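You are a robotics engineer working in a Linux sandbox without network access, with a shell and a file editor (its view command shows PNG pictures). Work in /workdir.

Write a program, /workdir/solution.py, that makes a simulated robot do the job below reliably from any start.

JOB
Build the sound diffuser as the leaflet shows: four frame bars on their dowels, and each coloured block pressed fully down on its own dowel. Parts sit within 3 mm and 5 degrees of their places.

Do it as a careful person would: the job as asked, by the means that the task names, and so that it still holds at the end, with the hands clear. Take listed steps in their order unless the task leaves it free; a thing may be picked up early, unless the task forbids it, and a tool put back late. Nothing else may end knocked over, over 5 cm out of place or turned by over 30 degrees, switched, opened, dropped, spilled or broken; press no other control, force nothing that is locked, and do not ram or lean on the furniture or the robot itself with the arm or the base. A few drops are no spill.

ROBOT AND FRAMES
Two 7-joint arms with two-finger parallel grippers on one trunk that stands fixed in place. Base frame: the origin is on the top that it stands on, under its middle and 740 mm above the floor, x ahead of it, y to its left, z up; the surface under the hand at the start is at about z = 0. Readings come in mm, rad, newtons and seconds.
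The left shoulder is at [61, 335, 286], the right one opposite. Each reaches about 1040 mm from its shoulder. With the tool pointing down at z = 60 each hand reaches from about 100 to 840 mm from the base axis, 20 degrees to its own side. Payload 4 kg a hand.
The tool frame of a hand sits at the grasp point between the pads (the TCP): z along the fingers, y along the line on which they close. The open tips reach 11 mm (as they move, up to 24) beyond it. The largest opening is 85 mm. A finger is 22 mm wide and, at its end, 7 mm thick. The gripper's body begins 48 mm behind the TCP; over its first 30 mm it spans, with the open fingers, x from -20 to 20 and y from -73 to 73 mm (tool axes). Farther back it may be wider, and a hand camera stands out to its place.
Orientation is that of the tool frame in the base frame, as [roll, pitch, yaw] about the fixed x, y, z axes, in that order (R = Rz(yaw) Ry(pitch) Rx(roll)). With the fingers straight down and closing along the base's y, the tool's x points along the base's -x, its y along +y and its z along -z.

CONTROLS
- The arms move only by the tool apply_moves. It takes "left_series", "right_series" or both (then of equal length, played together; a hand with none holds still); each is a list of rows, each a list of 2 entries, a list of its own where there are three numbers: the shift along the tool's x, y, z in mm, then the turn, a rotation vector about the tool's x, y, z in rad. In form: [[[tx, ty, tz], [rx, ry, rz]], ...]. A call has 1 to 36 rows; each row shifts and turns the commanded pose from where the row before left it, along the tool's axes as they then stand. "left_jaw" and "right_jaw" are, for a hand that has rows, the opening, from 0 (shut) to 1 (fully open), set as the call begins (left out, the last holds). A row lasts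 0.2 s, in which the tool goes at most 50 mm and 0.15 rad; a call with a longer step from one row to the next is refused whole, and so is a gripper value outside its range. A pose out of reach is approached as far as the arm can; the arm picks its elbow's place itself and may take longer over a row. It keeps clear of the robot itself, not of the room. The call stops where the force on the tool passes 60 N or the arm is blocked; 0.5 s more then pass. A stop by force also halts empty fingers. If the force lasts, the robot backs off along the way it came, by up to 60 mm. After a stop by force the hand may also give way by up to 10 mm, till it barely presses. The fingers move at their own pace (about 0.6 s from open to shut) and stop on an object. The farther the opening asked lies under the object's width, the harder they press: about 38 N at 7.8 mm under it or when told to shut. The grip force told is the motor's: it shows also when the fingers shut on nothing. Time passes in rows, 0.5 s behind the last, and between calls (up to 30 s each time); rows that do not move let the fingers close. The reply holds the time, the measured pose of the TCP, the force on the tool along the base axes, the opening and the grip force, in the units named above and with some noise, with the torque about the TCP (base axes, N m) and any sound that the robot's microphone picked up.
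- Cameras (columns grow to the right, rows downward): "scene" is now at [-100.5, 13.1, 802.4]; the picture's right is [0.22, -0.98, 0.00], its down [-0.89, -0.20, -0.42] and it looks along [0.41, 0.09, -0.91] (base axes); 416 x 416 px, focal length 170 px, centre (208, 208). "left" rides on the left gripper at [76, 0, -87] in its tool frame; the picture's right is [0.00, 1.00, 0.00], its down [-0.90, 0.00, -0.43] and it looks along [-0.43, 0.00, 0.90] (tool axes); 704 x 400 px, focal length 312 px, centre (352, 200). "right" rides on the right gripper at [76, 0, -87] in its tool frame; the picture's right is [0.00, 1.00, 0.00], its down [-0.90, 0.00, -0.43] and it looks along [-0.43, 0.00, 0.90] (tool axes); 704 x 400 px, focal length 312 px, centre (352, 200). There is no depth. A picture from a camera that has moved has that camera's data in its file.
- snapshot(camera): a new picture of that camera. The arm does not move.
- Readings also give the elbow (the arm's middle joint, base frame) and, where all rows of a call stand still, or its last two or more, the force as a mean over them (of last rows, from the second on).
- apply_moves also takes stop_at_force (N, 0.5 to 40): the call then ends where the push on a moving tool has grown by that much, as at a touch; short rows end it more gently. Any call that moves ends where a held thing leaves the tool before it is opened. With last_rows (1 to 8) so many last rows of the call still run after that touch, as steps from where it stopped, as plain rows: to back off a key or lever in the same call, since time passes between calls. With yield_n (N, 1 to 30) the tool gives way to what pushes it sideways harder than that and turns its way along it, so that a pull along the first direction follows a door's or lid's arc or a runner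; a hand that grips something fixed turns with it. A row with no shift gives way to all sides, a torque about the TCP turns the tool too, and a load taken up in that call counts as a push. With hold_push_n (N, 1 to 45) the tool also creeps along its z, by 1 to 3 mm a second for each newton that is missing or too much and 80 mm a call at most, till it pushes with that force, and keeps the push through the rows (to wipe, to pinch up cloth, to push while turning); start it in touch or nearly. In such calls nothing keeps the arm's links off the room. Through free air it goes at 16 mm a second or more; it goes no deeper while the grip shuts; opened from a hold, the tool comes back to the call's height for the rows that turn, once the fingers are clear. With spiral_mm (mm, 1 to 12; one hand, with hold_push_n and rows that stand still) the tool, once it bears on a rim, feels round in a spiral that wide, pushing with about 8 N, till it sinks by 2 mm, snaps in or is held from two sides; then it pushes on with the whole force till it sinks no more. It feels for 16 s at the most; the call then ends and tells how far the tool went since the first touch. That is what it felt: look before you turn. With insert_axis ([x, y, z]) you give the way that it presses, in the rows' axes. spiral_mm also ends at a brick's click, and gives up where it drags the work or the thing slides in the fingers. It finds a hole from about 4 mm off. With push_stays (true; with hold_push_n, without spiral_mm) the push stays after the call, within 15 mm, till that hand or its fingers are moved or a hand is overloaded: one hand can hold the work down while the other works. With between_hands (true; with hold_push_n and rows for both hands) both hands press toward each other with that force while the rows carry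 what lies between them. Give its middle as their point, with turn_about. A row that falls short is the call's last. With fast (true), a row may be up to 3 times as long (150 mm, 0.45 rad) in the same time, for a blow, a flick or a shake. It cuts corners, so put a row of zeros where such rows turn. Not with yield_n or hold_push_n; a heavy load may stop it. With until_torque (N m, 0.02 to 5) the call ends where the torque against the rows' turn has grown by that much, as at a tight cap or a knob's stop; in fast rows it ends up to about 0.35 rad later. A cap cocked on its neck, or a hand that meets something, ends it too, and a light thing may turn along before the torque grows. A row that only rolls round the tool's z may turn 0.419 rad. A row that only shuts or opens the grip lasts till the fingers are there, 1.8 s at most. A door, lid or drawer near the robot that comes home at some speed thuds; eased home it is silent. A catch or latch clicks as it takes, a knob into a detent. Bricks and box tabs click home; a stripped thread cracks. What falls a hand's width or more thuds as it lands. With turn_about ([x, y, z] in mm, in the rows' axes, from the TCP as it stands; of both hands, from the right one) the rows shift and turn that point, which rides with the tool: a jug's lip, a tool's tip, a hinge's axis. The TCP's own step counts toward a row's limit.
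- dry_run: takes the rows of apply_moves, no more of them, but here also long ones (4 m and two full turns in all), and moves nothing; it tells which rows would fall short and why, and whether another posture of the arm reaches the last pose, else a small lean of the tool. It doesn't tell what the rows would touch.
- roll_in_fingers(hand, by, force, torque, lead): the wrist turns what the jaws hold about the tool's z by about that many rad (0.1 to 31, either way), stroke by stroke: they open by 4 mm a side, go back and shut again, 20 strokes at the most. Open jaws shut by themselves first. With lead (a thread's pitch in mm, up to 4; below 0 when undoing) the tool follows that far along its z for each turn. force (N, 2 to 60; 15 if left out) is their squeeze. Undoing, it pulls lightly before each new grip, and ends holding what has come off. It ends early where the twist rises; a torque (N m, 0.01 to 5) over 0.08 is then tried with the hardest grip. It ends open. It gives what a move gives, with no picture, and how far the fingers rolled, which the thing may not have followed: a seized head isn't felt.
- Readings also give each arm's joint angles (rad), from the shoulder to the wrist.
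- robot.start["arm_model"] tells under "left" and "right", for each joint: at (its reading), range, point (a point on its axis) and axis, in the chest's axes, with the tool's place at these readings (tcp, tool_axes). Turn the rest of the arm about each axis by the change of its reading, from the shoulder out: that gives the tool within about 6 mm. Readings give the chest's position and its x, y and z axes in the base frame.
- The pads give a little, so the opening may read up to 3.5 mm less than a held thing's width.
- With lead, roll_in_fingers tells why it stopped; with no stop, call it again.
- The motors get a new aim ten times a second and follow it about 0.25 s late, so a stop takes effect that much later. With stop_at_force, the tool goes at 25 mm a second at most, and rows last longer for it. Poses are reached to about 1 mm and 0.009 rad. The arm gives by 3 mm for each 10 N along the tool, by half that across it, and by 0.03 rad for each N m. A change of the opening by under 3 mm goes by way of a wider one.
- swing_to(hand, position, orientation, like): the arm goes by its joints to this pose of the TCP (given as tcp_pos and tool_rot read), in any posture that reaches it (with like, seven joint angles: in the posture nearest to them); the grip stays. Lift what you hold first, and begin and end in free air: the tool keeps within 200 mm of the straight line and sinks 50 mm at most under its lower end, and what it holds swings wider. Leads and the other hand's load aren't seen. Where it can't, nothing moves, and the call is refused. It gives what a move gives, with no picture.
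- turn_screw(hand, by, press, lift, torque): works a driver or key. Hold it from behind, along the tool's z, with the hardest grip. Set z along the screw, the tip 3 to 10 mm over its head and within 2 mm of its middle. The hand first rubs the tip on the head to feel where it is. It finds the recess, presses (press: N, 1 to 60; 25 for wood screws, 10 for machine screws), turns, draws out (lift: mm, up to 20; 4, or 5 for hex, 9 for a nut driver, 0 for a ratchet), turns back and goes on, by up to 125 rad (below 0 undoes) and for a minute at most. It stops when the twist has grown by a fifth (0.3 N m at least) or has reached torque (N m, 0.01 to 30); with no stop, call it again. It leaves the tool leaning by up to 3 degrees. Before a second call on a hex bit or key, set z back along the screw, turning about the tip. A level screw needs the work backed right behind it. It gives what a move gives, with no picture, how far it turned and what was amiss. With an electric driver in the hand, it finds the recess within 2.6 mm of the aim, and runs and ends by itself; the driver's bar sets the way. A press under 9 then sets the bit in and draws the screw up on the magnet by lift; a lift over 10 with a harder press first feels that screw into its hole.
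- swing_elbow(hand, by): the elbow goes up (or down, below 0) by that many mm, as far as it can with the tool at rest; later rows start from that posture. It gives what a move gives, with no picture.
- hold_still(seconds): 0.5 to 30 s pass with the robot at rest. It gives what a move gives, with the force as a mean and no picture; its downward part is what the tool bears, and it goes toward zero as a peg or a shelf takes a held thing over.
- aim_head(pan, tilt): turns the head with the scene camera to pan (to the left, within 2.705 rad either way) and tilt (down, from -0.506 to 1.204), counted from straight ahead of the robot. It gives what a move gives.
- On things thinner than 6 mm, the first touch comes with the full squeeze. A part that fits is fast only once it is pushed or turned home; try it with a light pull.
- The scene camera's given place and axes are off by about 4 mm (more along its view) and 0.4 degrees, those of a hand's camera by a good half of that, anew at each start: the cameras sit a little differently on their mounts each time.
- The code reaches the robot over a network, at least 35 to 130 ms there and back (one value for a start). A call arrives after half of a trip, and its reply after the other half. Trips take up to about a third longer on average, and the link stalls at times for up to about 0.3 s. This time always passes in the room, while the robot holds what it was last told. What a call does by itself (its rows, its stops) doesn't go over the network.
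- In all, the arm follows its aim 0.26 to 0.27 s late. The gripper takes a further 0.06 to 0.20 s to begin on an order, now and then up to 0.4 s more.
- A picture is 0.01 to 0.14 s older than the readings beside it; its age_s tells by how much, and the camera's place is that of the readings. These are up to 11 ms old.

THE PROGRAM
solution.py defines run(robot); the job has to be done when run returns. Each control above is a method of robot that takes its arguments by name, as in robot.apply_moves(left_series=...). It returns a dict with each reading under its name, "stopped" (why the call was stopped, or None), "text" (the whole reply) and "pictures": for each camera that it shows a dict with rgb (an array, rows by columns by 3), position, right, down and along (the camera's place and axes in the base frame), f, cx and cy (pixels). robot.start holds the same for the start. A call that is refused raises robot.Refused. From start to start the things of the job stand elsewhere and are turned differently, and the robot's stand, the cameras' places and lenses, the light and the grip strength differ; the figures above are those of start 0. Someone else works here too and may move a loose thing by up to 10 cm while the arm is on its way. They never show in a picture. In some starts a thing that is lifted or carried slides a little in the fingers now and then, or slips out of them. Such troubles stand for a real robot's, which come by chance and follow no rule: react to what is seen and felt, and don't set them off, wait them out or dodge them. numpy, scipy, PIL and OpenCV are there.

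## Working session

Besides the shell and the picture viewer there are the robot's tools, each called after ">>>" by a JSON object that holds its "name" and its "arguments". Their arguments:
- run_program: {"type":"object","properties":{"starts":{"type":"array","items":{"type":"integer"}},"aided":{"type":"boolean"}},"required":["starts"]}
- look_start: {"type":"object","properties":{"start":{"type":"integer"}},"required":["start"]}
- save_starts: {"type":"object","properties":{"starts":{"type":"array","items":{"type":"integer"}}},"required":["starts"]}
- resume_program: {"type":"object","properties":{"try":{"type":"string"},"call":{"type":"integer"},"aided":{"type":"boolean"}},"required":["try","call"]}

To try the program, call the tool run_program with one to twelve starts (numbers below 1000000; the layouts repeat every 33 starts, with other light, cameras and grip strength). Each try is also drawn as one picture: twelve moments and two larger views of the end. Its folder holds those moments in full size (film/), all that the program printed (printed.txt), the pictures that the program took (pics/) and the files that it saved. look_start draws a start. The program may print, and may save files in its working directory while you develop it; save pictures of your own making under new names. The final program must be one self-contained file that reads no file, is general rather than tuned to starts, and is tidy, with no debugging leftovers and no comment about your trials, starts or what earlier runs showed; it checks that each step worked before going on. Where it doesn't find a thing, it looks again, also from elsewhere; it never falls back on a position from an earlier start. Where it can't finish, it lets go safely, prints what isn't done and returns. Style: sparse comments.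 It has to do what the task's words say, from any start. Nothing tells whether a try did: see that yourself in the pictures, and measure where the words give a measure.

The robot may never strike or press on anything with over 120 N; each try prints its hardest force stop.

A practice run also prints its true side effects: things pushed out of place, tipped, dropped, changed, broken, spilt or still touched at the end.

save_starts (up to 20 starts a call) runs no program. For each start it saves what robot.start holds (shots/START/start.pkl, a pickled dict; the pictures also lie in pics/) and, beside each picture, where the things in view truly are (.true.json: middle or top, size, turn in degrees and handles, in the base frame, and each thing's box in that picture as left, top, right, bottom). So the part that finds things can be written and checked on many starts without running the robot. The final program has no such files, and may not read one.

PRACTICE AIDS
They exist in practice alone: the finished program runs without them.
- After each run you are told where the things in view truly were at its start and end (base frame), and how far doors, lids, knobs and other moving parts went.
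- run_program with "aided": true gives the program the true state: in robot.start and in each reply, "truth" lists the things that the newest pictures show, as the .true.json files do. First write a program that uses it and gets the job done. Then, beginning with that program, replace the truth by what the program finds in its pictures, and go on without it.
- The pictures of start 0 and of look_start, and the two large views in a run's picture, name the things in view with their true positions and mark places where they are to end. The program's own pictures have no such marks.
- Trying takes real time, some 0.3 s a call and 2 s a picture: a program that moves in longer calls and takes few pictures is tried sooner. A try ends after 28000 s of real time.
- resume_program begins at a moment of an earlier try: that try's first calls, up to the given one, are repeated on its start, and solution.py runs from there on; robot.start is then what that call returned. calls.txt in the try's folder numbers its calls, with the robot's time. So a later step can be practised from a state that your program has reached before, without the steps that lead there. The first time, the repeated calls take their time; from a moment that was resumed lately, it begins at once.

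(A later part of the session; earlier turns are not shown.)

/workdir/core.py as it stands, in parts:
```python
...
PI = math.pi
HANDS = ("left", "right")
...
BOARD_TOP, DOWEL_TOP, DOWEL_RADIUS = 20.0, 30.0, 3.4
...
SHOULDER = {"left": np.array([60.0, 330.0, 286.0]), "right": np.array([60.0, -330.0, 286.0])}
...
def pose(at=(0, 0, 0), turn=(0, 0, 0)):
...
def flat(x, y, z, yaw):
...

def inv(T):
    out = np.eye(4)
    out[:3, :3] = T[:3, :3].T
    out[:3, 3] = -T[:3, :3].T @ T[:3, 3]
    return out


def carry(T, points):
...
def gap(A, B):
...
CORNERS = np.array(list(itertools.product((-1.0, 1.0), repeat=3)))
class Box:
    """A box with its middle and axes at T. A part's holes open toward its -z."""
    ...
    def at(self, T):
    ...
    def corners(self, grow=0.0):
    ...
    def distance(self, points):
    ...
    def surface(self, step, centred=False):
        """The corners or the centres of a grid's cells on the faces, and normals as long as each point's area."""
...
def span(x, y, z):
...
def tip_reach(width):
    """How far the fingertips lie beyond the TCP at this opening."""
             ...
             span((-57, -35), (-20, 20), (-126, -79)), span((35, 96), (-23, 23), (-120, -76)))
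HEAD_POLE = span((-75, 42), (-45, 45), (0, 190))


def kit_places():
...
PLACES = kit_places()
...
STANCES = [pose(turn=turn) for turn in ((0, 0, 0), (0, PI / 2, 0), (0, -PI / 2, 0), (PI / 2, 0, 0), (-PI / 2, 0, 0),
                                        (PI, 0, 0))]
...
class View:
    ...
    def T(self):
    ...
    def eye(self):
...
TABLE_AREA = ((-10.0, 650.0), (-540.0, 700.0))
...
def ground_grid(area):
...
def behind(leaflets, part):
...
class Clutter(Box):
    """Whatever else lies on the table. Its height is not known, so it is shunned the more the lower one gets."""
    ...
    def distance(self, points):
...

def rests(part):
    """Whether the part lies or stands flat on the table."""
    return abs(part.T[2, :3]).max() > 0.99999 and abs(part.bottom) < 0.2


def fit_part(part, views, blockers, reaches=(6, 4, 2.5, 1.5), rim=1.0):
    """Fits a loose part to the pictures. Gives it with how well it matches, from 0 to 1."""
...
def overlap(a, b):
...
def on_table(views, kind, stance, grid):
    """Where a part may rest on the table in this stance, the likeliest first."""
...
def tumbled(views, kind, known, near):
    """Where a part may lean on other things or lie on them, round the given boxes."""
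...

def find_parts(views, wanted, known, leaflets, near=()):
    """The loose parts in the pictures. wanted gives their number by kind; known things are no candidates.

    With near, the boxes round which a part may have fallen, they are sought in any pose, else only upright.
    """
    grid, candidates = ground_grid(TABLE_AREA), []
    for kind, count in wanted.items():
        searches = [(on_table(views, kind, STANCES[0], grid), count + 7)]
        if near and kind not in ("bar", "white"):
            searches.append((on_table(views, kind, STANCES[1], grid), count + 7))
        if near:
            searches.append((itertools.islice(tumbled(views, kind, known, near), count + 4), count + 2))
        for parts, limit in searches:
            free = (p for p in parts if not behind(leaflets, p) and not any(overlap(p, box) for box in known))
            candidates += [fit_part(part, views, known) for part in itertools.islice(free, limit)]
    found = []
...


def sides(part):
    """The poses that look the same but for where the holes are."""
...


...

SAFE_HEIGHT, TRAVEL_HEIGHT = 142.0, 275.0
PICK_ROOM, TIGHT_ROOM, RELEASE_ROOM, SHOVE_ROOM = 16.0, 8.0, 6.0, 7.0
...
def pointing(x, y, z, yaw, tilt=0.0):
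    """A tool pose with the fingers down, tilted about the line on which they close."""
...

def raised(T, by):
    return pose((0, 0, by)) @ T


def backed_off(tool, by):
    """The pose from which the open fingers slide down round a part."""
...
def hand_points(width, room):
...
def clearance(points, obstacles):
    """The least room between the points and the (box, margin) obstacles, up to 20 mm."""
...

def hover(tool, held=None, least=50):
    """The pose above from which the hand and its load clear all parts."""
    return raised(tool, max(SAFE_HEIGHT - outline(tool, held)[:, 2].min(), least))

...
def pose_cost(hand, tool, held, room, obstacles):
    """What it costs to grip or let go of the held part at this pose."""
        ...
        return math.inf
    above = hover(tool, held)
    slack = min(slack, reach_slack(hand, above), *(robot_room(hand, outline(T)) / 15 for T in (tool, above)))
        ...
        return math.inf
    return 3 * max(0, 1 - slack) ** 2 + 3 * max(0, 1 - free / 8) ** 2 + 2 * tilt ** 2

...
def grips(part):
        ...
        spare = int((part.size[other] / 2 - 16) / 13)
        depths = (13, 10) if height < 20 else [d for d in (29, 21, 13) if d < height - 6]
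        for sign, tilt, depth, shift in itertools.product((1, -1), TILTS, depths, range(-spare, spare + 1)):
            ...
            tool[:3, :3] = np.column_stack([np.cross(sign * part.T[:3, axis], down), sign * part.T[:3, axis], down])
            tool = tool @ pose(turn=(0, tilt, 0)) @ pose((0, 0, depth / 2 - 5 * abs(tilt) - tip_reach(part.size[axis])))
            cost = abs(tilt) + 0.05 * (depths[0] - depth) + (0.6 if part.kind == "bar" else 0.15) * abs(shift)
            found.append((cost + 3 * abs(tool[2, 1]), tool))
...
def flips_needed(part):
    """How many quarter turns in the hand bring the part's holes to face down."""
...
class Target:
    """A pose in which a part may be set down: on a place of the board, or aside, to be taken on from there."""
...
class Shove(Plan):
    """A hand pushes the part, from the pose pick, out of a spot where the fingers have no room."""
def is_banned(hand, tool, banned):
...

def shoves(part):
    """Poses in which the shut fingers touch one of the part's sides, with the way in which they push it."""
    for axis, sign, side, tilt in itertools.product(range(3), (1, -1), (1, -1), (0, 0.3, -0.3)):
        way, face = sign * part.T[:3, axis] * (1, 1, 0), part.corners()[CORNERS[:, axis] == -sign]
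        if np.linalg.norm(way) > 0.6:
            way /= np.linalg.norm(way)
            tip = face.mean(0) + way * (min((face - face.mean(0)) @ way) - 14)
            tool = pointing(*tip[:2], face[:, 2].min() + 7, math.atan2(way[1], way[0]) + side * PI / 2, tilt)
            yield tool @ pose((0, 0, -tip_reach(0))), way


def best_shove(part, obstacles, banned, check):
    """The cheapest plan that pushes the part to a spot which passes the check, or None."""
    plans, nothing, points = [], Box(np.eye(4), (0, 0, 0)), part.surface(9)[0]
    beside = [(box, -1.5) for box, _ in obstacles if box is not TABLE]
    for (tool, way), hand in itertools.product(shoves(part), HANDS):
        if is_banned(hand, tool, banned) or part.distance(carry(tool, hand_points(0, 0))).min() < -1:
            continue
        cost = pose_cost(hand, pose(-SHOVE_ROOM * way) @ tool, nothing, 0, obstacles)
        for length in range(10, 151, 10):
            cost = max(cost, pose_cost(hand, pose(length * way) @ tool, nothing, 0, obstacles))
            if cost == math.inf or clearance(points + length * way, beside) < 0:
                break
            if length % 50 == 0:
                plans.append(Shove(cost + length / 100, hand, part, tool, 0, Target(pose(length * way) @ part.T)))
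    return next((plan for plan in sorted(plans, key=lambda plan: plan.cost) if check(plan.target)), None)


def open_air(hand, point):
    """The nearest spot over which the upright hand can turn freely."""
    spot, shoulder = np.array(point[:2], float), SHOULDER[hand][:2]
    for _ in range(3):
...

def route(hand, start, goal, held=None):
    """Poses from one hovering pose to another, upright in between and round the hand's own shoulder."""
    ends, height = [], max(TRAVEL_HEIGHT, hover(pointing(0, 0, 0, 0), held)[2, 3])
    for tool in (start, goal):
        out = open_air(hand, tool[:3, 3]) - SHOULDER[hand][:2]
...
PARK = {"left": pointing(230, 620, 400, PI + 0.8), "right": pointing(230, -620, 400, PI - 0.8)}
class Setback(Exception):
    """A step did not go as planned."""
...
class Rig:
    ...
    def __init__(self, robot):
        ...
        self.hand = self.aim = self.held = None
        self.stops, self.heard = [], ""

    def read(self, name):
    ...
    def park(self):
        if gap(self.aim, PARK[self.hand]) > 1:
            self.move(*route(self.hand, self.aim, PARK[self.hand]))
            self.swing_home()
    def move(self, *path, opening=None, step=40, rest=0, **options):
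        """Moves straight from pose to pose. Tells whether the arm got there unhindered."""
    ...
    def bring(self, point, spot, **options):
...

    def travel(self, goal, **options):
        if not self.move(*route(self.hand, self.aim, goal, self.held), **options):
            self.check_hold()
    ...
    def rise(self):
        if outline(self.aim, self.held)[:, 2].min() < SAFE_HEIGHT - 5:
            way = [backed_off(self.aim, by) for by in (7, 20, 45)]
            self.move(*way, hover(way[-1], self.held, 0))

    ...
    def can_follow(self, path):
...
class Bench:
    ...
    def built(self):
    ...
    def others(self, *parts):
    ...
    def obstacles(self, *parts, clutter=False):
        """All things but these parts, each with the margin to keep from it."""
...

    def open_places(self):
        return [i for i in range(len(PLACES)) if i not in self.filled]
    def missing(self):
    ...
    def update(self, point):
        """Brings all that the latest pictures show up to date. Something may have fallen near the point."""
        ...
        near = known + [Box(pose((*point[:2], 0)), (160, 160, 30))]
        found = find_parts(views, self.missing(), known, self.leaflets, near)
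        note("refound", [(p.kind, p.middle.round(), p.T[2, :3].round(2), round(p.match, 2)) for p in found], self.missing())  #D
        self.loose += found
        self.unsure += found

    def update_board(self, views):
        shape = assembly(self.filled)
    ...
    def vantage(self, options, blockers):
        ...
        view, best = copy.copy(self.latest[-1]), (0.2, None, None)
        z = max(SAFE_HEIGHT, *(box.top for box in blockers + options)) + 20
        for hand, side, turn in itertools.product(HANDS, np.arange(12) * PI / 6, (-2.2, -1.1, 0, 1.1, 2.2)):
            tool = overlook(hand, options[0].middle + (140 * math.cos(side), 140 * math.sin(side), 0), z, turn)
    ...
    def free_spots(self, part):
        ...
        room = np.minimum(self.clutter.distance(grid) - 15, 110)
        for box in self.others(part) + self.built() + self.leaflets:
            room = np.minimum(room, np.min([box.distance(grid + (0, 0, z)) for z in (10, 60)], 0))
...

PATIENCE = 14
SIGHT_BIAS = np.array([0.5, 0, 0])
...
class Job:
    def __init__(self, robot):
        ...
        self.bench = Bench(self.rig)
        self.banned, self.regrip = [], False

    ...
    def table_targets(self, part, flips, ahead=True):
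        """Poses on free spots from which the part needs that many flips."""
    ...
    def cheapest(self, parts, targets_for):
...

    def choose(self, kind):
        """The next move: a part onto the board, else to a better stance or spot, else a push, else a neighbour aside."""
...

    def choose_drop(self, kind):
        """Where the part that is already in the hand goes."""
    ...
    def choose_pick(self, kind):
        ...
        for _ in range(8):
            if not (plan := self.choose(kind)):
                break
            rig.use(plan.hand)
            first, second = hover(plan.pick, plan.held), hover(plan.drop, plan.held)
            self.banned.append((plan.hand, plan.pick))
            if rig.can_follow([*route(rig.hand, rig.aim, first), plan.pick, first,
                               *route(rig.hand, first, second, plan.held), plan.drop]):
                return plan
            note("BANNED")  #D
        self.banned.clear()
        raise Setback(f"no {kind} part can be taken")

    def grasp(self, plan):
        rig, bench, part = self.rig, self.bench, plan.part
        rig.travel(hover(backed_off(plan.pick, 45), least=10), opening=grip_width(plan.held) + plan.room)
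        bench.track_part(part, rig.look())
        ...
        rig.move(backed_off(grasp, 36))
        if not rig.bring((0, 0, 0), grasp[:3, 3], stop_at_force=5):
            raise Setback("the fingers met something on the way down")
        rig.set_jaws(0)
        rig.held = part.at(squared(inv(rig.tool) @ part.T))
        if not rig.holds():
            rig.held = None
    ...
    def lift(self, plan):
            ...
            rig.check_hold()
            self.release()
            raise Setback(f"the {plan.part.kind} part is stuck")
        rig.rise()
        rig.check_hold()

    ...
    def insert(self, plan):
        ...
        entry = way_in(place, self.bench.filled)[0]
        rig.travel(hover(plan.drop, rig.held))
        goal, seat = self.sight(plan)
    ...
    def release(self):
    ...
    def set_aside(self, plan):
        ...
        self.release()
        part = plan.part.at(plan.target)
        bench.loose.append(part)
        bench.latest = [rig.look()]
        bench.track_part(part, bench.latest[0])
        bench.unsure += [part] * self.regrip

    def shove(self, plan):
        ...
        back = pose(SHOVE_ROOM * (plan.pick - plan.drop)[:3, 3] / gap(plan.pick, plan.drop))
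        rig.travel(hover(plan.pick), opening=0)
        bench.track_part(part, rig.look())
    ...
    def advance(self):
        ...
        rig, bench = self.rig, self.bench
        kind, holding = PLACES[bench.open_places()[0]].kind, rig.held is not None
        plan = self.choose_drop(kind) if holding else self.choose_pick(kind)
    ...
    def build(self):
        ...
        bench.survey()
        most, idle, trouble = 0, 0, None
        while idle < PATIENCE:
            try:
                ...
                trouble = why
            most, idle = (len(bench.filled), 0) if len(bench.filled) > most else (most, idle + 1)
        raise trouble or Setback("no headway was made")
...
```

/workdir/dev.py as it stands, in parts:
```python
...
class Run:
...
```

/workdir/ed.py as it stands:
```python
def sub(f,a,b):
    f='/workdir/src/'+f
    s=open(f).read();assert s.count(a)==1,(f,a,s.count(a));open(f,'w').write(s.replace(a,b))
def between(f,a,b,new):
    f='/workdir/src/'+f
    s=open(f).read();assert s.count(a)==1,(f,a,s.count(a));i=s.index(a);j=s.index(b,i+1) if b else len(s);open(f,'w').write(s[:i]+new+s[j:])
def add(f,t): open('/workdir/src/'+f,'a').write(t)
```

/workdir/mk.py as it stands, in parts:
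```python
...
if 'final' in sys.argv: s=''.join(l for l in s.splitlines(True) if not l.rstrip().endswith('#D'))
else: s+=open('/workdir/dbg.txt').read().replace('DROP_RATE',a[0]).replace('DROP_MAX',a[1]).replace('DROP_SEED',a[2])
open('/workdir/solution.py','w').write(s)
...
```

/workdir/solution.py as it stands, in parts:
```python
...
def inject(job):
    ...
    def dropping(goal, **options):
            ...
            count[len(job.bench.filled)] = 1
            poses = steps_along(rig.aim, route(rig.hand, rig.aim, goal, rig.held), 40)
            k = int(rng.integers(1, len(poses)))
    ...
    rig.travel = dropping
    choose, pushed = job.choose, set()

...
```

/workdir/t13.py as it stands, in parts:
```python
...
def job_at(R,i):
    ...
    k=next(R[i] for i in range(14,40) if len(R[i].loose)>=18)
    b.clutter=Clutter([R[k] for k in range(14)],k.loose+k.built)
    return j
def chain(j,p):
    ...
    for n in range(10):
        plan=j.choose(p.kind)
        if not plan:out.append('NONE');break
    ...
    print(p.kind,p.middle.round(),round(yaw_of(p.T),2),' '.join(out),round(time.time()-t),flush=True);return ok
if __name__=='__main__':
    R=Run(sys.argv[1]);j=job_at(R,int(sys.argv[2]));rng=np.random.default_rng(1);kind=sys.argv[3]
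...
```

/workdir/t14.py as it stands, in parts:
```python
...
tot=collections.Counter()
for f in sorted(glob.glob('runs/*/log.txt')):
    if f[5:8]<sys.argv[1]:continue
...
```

View /workdir/tmp/m.png

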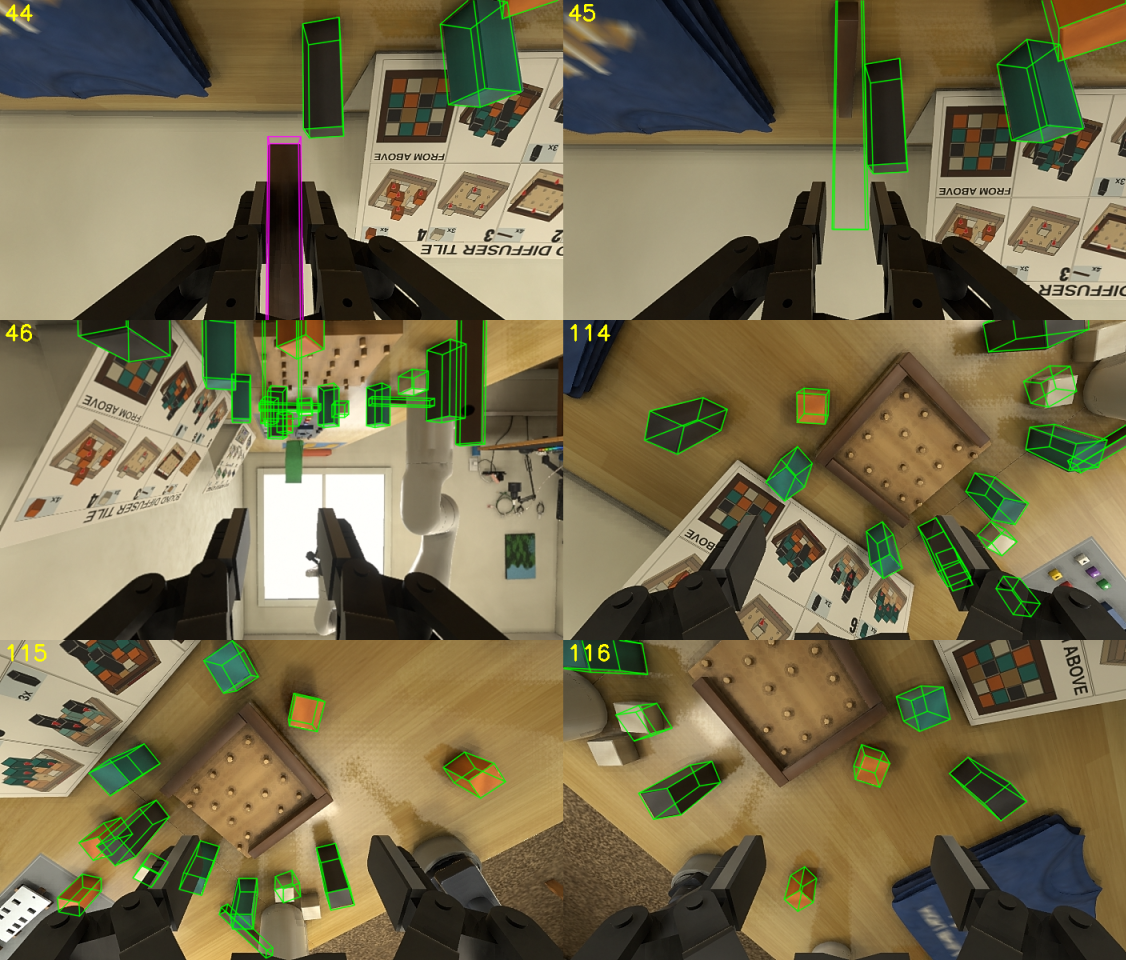

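```bash
cd /workdir && cat > tmp/e1.py <<'EOF'
import sys;sys.path.insert(0,'/workdir')
from ed import *
# grips
sub('e_plan.py','depths = (13, 10) if height < 20 else [d for d in (29, 21, 13) if d < height - 6]','depths = (14.5, 10, 7) if height < 20 else [d for d in (35, 29, 21, 13) if d < height - 5]')
sub('e_plan.py','depth / 2 - 5 * abs(tilt) - tip_reach','depth / 2 - 8 * abs(tilt) - tip_reach')
sub('e_plan.py','cost = abs(tilt) + 0.05 * (depths[0] - depth) + (0.6','cost = abs(tilt) + 100 / depth - 100 / depths[0] + (0.6')
sub('e_plan.py','3 * max(0, 1 - free / 8) ** 2','3 * max(0, 1 - free / 7) ** 2')
sub('g_job.py','''        if not rig.bring((0, 0, 0), grasp[:3, 3], stop_at_force=5):
            raise Setback("the fingers met something on the way down")
''','''        if not rig.bring((0, 0, 0), grasp[:3, 3], stop_at_force=5):
            if gap(rig.tool, grasp) > 4:
                raise Setback("the fingers met something on the way down")
            rig.move(raised(rig.aim, 1.5))
''')
# heights
sub('e_plan.py','SAFE_HEIGHT, TRAVEL_HEIGHT = 142.0, 275.0','SAFE_HEIGHT = 142.0')
sub('e_plan.py','''def hover(tool, held=None, least=50):
    """The pose above from which the hand and its load clear all parts."""
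    return raised(tool, max(SAFE_HEIGHT - outline''','''def hover(tool, held, height, least=50):
    """The pose above in which the hand and its load are clear of this height."""
    return raised(tool, max(height - outline''')
sub('e_plan.py','above = hover(tool, held)','above = hover(tool, held, SAFE_HEIGHT)')
between('e_plan.py','def route(','    for tool in (start, goal):','''def route(hand, start, goal, held, height):
    """Poses from one hovering pose to another, upright in between and round the hand's own shoulder."""
    ends, height = [], hover(pointing(0, 0, 0, 0), held, height + 10)[2, 3]
''')
sub('f_rig.py','''        self.stops, self.heard = [], ""
''','''        self.stops, self.heard, self.safe_height = [], "", SAFE_HEIGHT
''')
sub('f_rig.py','self.move(*route(self.hand, self.aim, PARK[self.hand]))','self.move(*route(self.hand, self.aim, PARK[self.hand], None, 2 * SAFE_HEIGHT))')
sub('f_rig.py','''    def travel(self, goal, **options):
        if not self.move(*route(self.hand, self.aim, goal, self.held), **options):''','''    def over(self, tool, least=50):
        return hover(tool, self.held, self.safe_height, least)

    def travel(self, goal, **options):
        if not self.move(*route(self.hand, self.aim, goal, self.held, self.safe_height), **options):''')
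sub('f_rig.py','.min() < SAFE_HEIGHT - 5:','.min() < self.safe_height - 5:')
sub('f_rig.py','hover(way[-1], self.held, 0)','self.over(way[-1], 0)')
sub('g_job.py','''            first, second = hover(plan.pick, plan.held), hover(plan.drop, plan.held)
''','''            first, second = (hover(tool, plan.held, rig.safe_height) for tool in (plan.pick, plan.drop))
''')
sub('g_job.py','''            if rig.can_follow([*route(rig.hand, rig.aim, first), plan.pick, first,
                               *route(rig.hand, first, second, plan.held), plan.drop]):''','''            if rig.can_follow([*route(rig.hand, rig.aim, first, None, rig.safe_height), plan.pick, first,
                               *route(rig.hand, first, second, plan.held, rig.safe_height), plan.drop]):''')
sub('g_job.py','rig.travel(hover(backed_off(plan.pick, 45), least=10),','rig.travel(rig.over(backed_off(plan.pick, 45), 10),')
s=open('/workdir/src/g_job.py').read().replace('rig.travel(hover(plan.drop, rig.held))','rig.travel(rig.over(plan.drop))').replace('rig.travel(hover(plan.pick), opening=0)','rig.travel(rig.over(plan.pick), opening=0)');open('/workdir/src/g_job.py','w').write(s)
sub('g_job.py','''        kind, holding = PLACES''','''        bench.mind_height()
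        kind, holding = PLACES''')
sub('g_job.py','''    def open_places(self):''','''    def mind_height(self):
        self.rig.safe_height = max(SAFE_HEIGHT, *(box.top + 30 for box in self.loose + self.built()))

    def open_places(self):''')
sub('g_job.py','''        self.unsure += found
''','''        self.unsure += found
        self.mind_height()
''')
sub('g_job.py','''        z = max(SAFE_HEIGHT, *(box.top for box in blockers + options)) + 20
''','''        z = self.rig.safe_height + 20
''')
sub('g_job.py','''        self.release()
        part = plan.part.at(plan.target)
        bench.loose.append(part)
''','''        part = plan.part.at(plan.target)
        bench.loose.append(part)
        bench.mind_height()
        self.release()
''')
# level guesses, foreign things
sub('d_scene.py','''def rests(part):
    """Whether the part lies or stands flat on the table."""
    return abs(part.T[2, :3]).max() > 0.99999 and abs(part.bottom) < 0.2
''','''def lean(part):
    return math.acos(min(1.0, abs(part.T[2, :3]).max()))


def rests(part):
    """Whether the part lies or stands flat on the table."""
    return lean(part) < 0.004 and abs(part.bottom) < 0.2


def settled(part, known):
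    """The poses near that of a leaning part in which it lies flat on something."""
    up = max((sign * axis for axis in part.T[:3, :3].T for sign in (1, -1)), key=lambda axis: axis[2])
    turn = np.cross(up, (0, 0, 1)) / np.sinc(lean(part) / PI)
    laid = part.at(pose(part.middle, turn) @ pose(-part.middle) @ part.T)
    heights = {0, DOWEL_TOP} | {round(box.top) for box in known if box.distance(part.middle) < 60}
    return [laid.at(raised(laid.T, z - laid.bottom)) for z in heights if abs(z - laid.bottom) < 9 and lean(part) < 0.5]
''')
sub('e_plan.py','''def raised(T, by):
    return pose((0, 0, by)) @ T


''','')
sub('a_geom.py','''def inv(T):''','''def raised(T, by):
    return pose((0, 0, by)) @ T


def inv(T):''')
between('d_scene.py','def find_parts(','def sides(','''def find_parts(views, wanted, known, leaflets, near=(), was_there=lambda part: False):
    """The loose parts in the pictures. wanted gives their number by kind; known things are no candidates.

    With near, the boxes round which a part may have fallen, they are sought in any pose, else only upright.
    """
    grid, candidates, solid = ground_grid(TABLE_AREA), [], [*known, *COLUMNS]
    for kind, count in wanted.items():
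        searches = [(on_table(views, kind, STANCES[0], grid), count + 7)]
        if near and kind not in ("bar", "white"):
            searches.append((on_table(views, kind, STANCES[1], grid), count + 7))
        if near:
            searches.append((itertools.islice(tumbled(views, kind, known, near), count + 4), count + 2))
        for parts, limit in searches:
            free = (p for p in parts if not behind(leaflets, p) and not any(overlap(p, box) for box in solid))
            candidates += [fit_part(part, views, known) for part in itertools.islice(free, limit)]
    candidates += [fit_part(laid, views, known) for part, _ in candidates if not rests(part)
                   for laid in settled(part, known)]
    found = []
    for part, match in sorted(candidates, key=lambda c: -c[1] - 0.06 * rests(c[0]) - 0.06 * (lean(c[0]) < 0.06)):
        if match > 0.1 and sum(p.kind == part.kind for p in found) < wanted[part.kind]:
            if not any(overlap(part, box) for box in found + solid):
                part, match = fit_part(part, views, [*known, *found], (4, 2.5, 1.5))
                part.match = match  #D
                if match > 0.27 and not was_there(part):
                    found.append(part)
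    return found


''')
sub('a_geom.py','''HEAD_POLE = span((-75, 42), (-45, 45), (0, 190))
''','''HEAD_POLE = span((-75, 42), (-45, 45), (0, 190))
COLUMNS = [Box(flat(*SHOULDER[hand][:2], 170, turn), (62, 62, 340)) for hand in HANDS for turn in (0, PI / 4)]
''')
sub('g_job.py','find_parts(views, self.missing(), known, self.leaflets, near)','find_parts(views, self.missing(), known, self.leaflets, near, self.is_clutter)')
sub('g_job.py','''    def update_board(self''','''    def is_clutter(self, part):
        """Whether what looks like a part is a piece of the other things, and showed so from the beginning."""
        return self.clutter.distance(part.middle * (1, 1, 0)) < 1 and fit_part(part, self.overview, ())[1] > 0.2

    def update_board(self''')
# pushes
between('e_plan.py','def shoves(','def open_air(','''def shoves(part):
    """Poses in which the shut fingers touch one of the part's sides, with the way in which they push it."""
    for axis, sign, side, tilt, offset in itertools.product(range(3), (1, -1), (1, -1), (0, 0.35, -0.35), (0, 8, -8)):
        way, face = sign * part.T[:3, axis] * (1, 1, 0), part.corners()[CORNERS[:, axis] == -sign]
        if np.linalg.norm(way) > 0.6:
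            way /= np.linalg.norm(way)
            tip = face.mean(0) + way * (min((face - face.mean(0)) @ way) - 14) + offset * np.cross(way, (0, 0, 1))
            tool = pointing(*tip[:2], face[:, 2].min() + 7, math.atan2(way[1], way[0]) + side * PI / 2, tilt)
            yield abs(offset) / 16, tool @ pose((0, 0, -tip_reach(0))), way


def best_shove(part, obstacles, banned, check):
    """The cheapest plan that pushes the part to a spot which passes the check, or None."""
    plans, nothing, points = [], Box(np.eye(4), (0, 0, 0)), part.surface(9)[0]
    beside = [(box, min(0, box.distance(points).min()) - 1.5) for box, _ in obstacles]
    for (own, tool, way), hand in itertools.product(shoves(part), HANDS):
        if is_banned(hand, tool, banned) or part.distance(carry(tool, hand_points(0, 0))).min() < -1:
            continue
        cost = pose_cost(hand, pose(-SHOVE_ROOM * way) @ tool, nothing, 0, obstacles)
        for length in range(15, 151, 15):
            cost = max(cost, pose_cost(hand, pose(length * way) @ tool, nothing, 0, obstacles))
            if cost == math.inf or clearance(points + length * way, beside) < 0:
                break
            if length % 30 == 0:
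                target = Target(pose(length * way) @ part.T)
                plans.append(Shove(own + cost + length / 100, hand, part, tool, 0, target))
    passes = functools.lru_cache(None)(lambda *spot: check(pose(spot - part.middle) @ part.T))
    return next((p for p in sorted(plans, key=lambda p: p.cost) if passes(*p.target[:3, 3].round())), None)


''')
between('g_job.py','    def choose(self, kind):','    def choose_drop(','''    def push(self, part):
        return best_shove(part, self.bench.obstacles(part), self.banned, functools.partial(self.is_freed, part))

    def carry_on(self, parts, kind):
        """The best way to carry one of the parts onto the board, else to a better stance or spot."""
        return (self.cheapest([p for p in parts if p.kind == kind and flips_needed(p) == 0], self.board_targets)
                or self.cheapest(parts, lambda p: self.table_targets(p, max(0, flips_needed(p) - 1)))
                or self.cheapest(parts, lambda p: self.table_targets(p, flips_needed(p))))

    def put_aside(self, part):
        return self.cheapest([part], lambda p: self.table_targets(p, flips_needed(p), False)) or self.push(part)

    def make_room(self, part, move, depth=2):
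        """A plan that takes away a loose part which stands in the way of this move of the part."""
        bench, loose = self.bench, self.bench.loose
        near = sorted(bench.others(part), key=lambda p: part.distance(p.middle))

        def works_without(count):
            bench.loose = [part] + near[count:]
            plan = move(part)
            bench.loose = loose
            return plan is not None

        if not (depth and near and works_without(len(near))):
            return None
        blocker = next(p for count, p in enumerate(near, 1) if works_without(count))
        return self.put_aside(blocker) or self.make_room(blocker, self.put_aside, depth - 1)

    def moves(self, kind):
        """The moves that would bring the leaflet's step on, the most direct first; None where there is none."""
        due = [p for p in self.bench.loose if p.kind == kind]
        yield self.carry_on([p for p in self.bench.loose if not rests(p) or p.top > SAFE_HEIGHT], kind)
        yield self.carry_on(due, kind)
        yield from map(self.push, due)
        for part in due:
            yield self.make_room(part, lambda p: self.carry_on([p], kind) or self.push(p))

''')
sub('g_job.py','if not (plan := self.choose(kind)):','if not (plan := next(filter(None, self.moves(kind)), None)):')
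sub('g_job.py','for box in self.others(part) + self.built() + self.leaflets:','for box in self.others(part) + self.built() + self.leaflets + COLUMNS + [HEAD_POLE]:')
sub('g_job.py','PATIENCE = 14','PATIENCE = 40')
sub('g_job.py','''        self.banned.clear()
        raise Setback(f"no {kind} part can be taken")''','''        self.banned.clear()
        self.idle += PATIENCE // 5
        raise Setback(f"no {kind} part can be taken")''')
sub('g_job.py','self.banned, self.regrip = [], False','self.banned, self.regrip, self.idle = [], False, 0')
sub('g_job.py','''        most, idle, trouble = 0, 0, None
        while idle < PATIENCE:''','''        most, trouble = 0, None
        while self.idle < PATIENCE:''')
sub('g_job.py','''            most, idle = (len(bench.filled), 0) if len(bench.filled) > most else (most, idle + 1)''','''            most, self.idle = (len(bench.filled), 0) if len(bench.filled) > most else (most, self.idle + 1)''')
EOF
python tmp/e1.py
python - <<'EOF'
s=open('/workdir/dbg.txt').read()
s=s.replace('route(rig.hand, rig.aim, goal, rig.held)','route(rig.hand, rig.aim, goal, rig.held, rig.safe_height)')
s=s[:s.index('    choose, pushed')]
open('/workdir/dbg.txt','w').write(s)
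s=open('/workdir/t13.py').read().replace('j.choose(p.kind)','next(filter(None,j.moves(p.kind)),None)').replace("b.clutter=Clutter([R[k] for k in range(14)],k.loose+k.built)","b.overview=[R[k] for k in range(14)];b.clutter=Clutter(b.overview,k.loose+k.built)")
open('/workdir/t13.py','w').write(s)
EOF
cat > t15.py <<'EOF'
from t13 import *
import core
def updates(R):
    pic=0
    for l in open(R.dir+'/log.txt'):
        if l.startswith('    pic'):pic=int(l.split()[1])
        if l.startswith('refound') and 'refound []' not in l:yield pic,l
if __name__=='__main__':
  for pat in sys.argv[1:]:
    R=Run(pat);j0=job_at(R,20)
    for pic,l in updates(R):
        j=j0;v=R[pic];b=j.bench;b.board,b.filled,b.loose=v.board,list(v.filled),v.loose;b.latest=[R[i] for i in range(pic-2,pic+1)]
        out=[];core.note=lambda *a:out.append(a) if a[0] in('refound','gone') else 0
        t=time.time();b.update(R[pic].tool[:3,3])
        f=lambda s:' '.join(str(s).replace('array','').replace('np.float64','').replace('refound','').split())[:230]
        print(pat,pic,round(time.time()-t),'\n   old',f(l.split(' {')[0]),'\n   new',f(out[-1][1]),flush=True)
EOF
python -c "import dev"; python t15.py 017_start21 017_start20 > tmp/o1 & python t15.py 017_start19 016_start18 | grep -v '^$'; wait; cat tmp/o1
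```

```text
Traceback (most recent call last):
  File "/workdir/t15.py", line 14, in <module>
    t=time.time();b.update(R[pic].tool[:3,3])
                  ~~~~~~~~^^^^^^^^^^^^^^^^^^^
  File "/workdir/core.py", line 1308, in update
    found = find_parts(views, self.missing(), known, self.leaflets, near, self.is_clutter)
  File "/workdir/core.py", line 697, in find_parts
    if match > 0.27 and not was_there(part):
                            ~~~~~~~~~^^^^^^
  File "/workdir/core.py", line 1316, in is_clutter
    return self.clutter.distance(part.middle * (1, 1, 0)) < 1 and fit_part(part, self.overview, ())[1] > 0.2
           ~~~~~~~~~~~~~~~~~~~~~^^^^^^^^^^^^^^^^^^^^^^^^^
  File "/workdir/core.py", line 564, in distance
    across = sample(self.room, (points[..., :2] - np.min(TABLE_AREA, 1)) / CELL + 0.5)
  File "/workdir/core.py", line 258, in sample
    return out.reshape(-1, *image.shape[2:])[:count].reshape(*shape, *image.shape[2:])
           ~~~~~~~~~~~~~~~~~~~~~~~~~~~~~~~~~~~~~~~~~~~~~~~~~^^^^^^^^^^^^^^^^^^^^^^^^^^
TypeError: reshape() takes exactly 1 argument (0 given)
Traceback (most recent call last):
  File "/workdir/t15.py", line 14, in <module>
    t=time.time();b.update(R[pic].tool[:3,3])
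                  ~~~~~~~~^^^^^^^^^^^^^^^^^^^
  File "/workdir/core.py", line 1308, in update
    found = find_parts(views, self.missing(), known, self.leaflets, near, self.is_clutter)
  File "/workdir/core.py", line 697, in find_parts
    if match > 0.27 and not was_there(part):
                            ~~~~~~~~~^^^^^^
  File "/workdir/core.py", line 1316, in is_clutter
    return self.clutter.distance(part.middle * (1, 1, 0)) < 1 and fit_part(part, self.overview, ())[1] > 0.2
           ~~~~~~~~~~~~~~~~~~~~~^^^^^^^^^^^^^^^^^^^^^^^^^
  File "/workdir/core.py", line 564, in distance
    across = sample(self.room, (points[..., :2] - np.min(TABLE_AREA, 1)) / CELL + 0.5)
  File "/workdir/core.py", line 258, in sample
    return out.reshape(-1, *image.shape[2:])[:count].reshape(*shape, *image.shape[2:])
           ~~~~~~~~~~~~~~~~~~~~~~~~~~~~~~~~~~~~~~~~~~~~~~~~~^^^^^^^^^^^^^^^^^^^^^^^^^^
TypeError: reshape() takes exactly 1 argument (0 given)
```

```bash
cd /workdir && python - <<'EOF'
from ed import *
sub('b_view.py','[:count].reshape(*shape, *image.shape[2:])','[:count].reshape(shape + image.shape[2:])')
EOF
python -c "import dev"; python t15.py 017_start21 017_start20 > tmp/o1 & python t15.py 017_start19 016_start18 | grep -v '^$' > tmp/o2; wait; cat tmp/o2 tmp/o1 | paste - - - | sed 's/\t */ /g' | awk '{print substr($0,1,260)}'
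```

```text
017_start19 22 2  old [('bar', ([406., -29., 9.]), ([0., 0., 1.]), 0.94)]  new [('bar', ([406., -29., 9.]), ([0., 0., 1.]), 0.94)]
017_start19 29 2  old [('bar', ([ 413., -115., 9.]), ([0., 0., 1.]), 0.93)]  new [('bar', ([ 413., -115., 9.]), ([0., 0., 1.]), 0.93)]
017_start19 36 3  old [('bar', ([370., 456., 9.]), ([0., 0., 1.]), 0.96), ('orange', ([383., 562., 30.]), ([0., 0., 1.]), 0.95)]  new [('bar', ([370., 456., 9.]), ([ 0., -1., -0.]), 0.96), ('orange', ([383., 562., 30.]), ([-0., 0., 1.]), 0.95)]
017_start19 50 1  old [('bar', ([ 490., -112., 9.]), ([0., 0., 1.]), 0.93)]  new [('bar', ([ 490., -112., 9.]), ([ 0., -0., 1.]), 0.93)]
017_start19 60 2  old [('bar', ([ 443., -122., 9.]), ([0., 0., 1.]), 0.84)]  new [('bar', ([ 443., -122., 9.]), ([0., 0., 1.]), 0.84)]
017_start19 78 2  old [('bar', ([ 355., -111., 9.]), ([0., 0., 1.]), 0.91)]  new [('bar', ([ 355., -111., 9.]), ([-0., 1., -0.]), 0.92)]
017_start19 104 2  old [('bar', ([ 327., -131., 9.]), ([0., 0., 1.]), 0.94)]  new [('bar', ([ 327., -131., 9.]), ([ 0., -1., -0.]), 0.94)]
017_start19 116 1  old [('white', ([446., 696., 18.]), ([0., 0., 1.]), 0.6), ('white', ([ 68., 251., 18.]), ([0., 0., 1.]), 0.57)]  new [('white', ([446., 696., 18.]), ([0., 0., 1.]), 0.6), ('white', ([ 68., 251., 18.]), ([0., 0., 1.]), 0.57)]
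017_start19 155 1  old [('white', ([132., 312., 18.]), ([0., 0., 1.]), 0.41)]  new [('white', ([132., 312., 18.]), ([0., 0., 1.]), 0.41)]
017_start19 172 2  old [('teal', ([466., 70., 42.]), ([0., 0., 1.]), 0.91)]  new [('teal', ([466., 70., 43.]), ([-0., 0., 1.]), 0.91)]
017_start19 185 2  old [('teal', ([418., 3., 42.]), ([0., 0., 1.]), 0.93)]  new [('teal', ([418., 3., 42.]), ([-0., 0., 1.]), 0.93)]
017_start19 198 2  old [('teal', ([467., 2., 18.]), ([-1., 0., 0.]), 0.94)]  new [('teal', ([467., 2., 18.]), ([-1., 0., 0.]), 0.94)]
016_start18 18 2  old [('bar', ([269., 180., 9.]), ([0., 0., 1.]), 0.94)]  new [('bar', ([269., 180., 9.]), ([-0., -0., -1.]), 0.94)]
016_start18 47 1  old [('bar', ([204., 283., 83.]), ([-1., -0., 0.]), 0.66)]  new [('bar', ([204., 283., 84.]), ([-1., 0., -0.]), 0.64)]
016_start18 68 2  old [('bar', ([314., -58., 32.]), ([ 0.02, -0.55, 0.84]), 0.61)]  new [('bar', ([314., -58., 32.]), ([ 0.02, -0.55, 0.84]), 0.61)]
016_start18 98 1  old [('orange', ([305., -26., 50.]), ([ 0.03, -0. , 1. ]), 0.84)]  new [('orange', ([305., -26., 50.]), ([ 0.03, -0. , 1. ]), 0.84)]
016_start18 109 1  old [('orange', ([ 226., -170., 18.]), ([-1., 0., 0.]), 0.91)]  new [('orange', ([ 226., -170., 18.]), ([-1., -0., -0.]), 0.94)]
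017_start21 22 3  old [('bar', ([279., 64., 26.]), ([-0.01, -0.28, 0.96]), 0.73)]  new [('bar', ([278., 66., 31.]), ([ 0.04, -0.01, 1. ]), 0.78)]
017_start21 44 3  old [('teal', ([ 401., -165., 42.]), ([0., 0., 1.]), 0.92), ('white', ([ 396., -118., 18.]), ([0., 0., 1.]), 0.78)]  new [('teal', ([ 401., -165., 42.]), ([0., 0., 1.]), 0.92), ('white', ([ 396., -118., 18.]), ([ 1., 0., -0.]), 0.81)]
017_start21 83 2  old [('teal', ([184., 219., 55.]), ([1. , 0.01, 0. ]), 0.83)]  new [('teal', ([184., 219., 55.]), ([ 0.01, -1. , -0.01]), 0.85)]
017_start20 17 2  old [('bar', ([302., 512., 9.]), ([0., 0., 1.]), 0.89)]  new [('bar', ([302., 512., 9.]), ([ 0., -0., 1.]), 0.9)]
017_start20 24 2  old [('bar', ([ 289., -146., 9.]), ([0., 0., 1.]), 0.93)]  new [('bar', ([ 289., -146., 9.]), ([0., 0., 1.]), 0.92)]
017_start20 31 2  old [('bar', ([414., 174., 9.]), ([0., 0., 1.]), 0.9)]  new [('bar', ([414., 174., 9.]), ([ 0., -1., -0.]), 0.9)]
017_start20 38 2  old [('bar', ([297., 482., 7.]), ([ 0.01, -0.28, 0.96]), 0.93)]  new [('bar', ([297., 482., 7.]), ([ 0.01, -0.28, 0.96]), 0.93)]
017_start20 44 2  old [('bar', ([ 289., -143., 9.]), ([0., 0., 1.]), 0.92)]  new [('bar', ([ 289., -143., 9.]), ([ 0., -0., 1.]), 0.92)]
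017_start20 51 2  old [('bar', ([ 229., -157., 9.]), ([0., 0., 1.]), 0.87)]  new [('bar', ([ 229., -157., 9.]), ([0., 0., 1.]), 0.87)]
017_start20 83 2  old [('bar', ([277., -54., 9.]), ([0., 0., 1.]), 0.89)]  new [('bar', ([277., -54., 9.]), ([0., 0., 1.]), 0.89)]
017_start20 101 1  old [('white', ([ 178., -166., 18.]), ([0., 0., 1.]), 0.75)]  new [('white', ([ 178., -166., 18.]), ([0., 0., 1.]), 0.75)]
```

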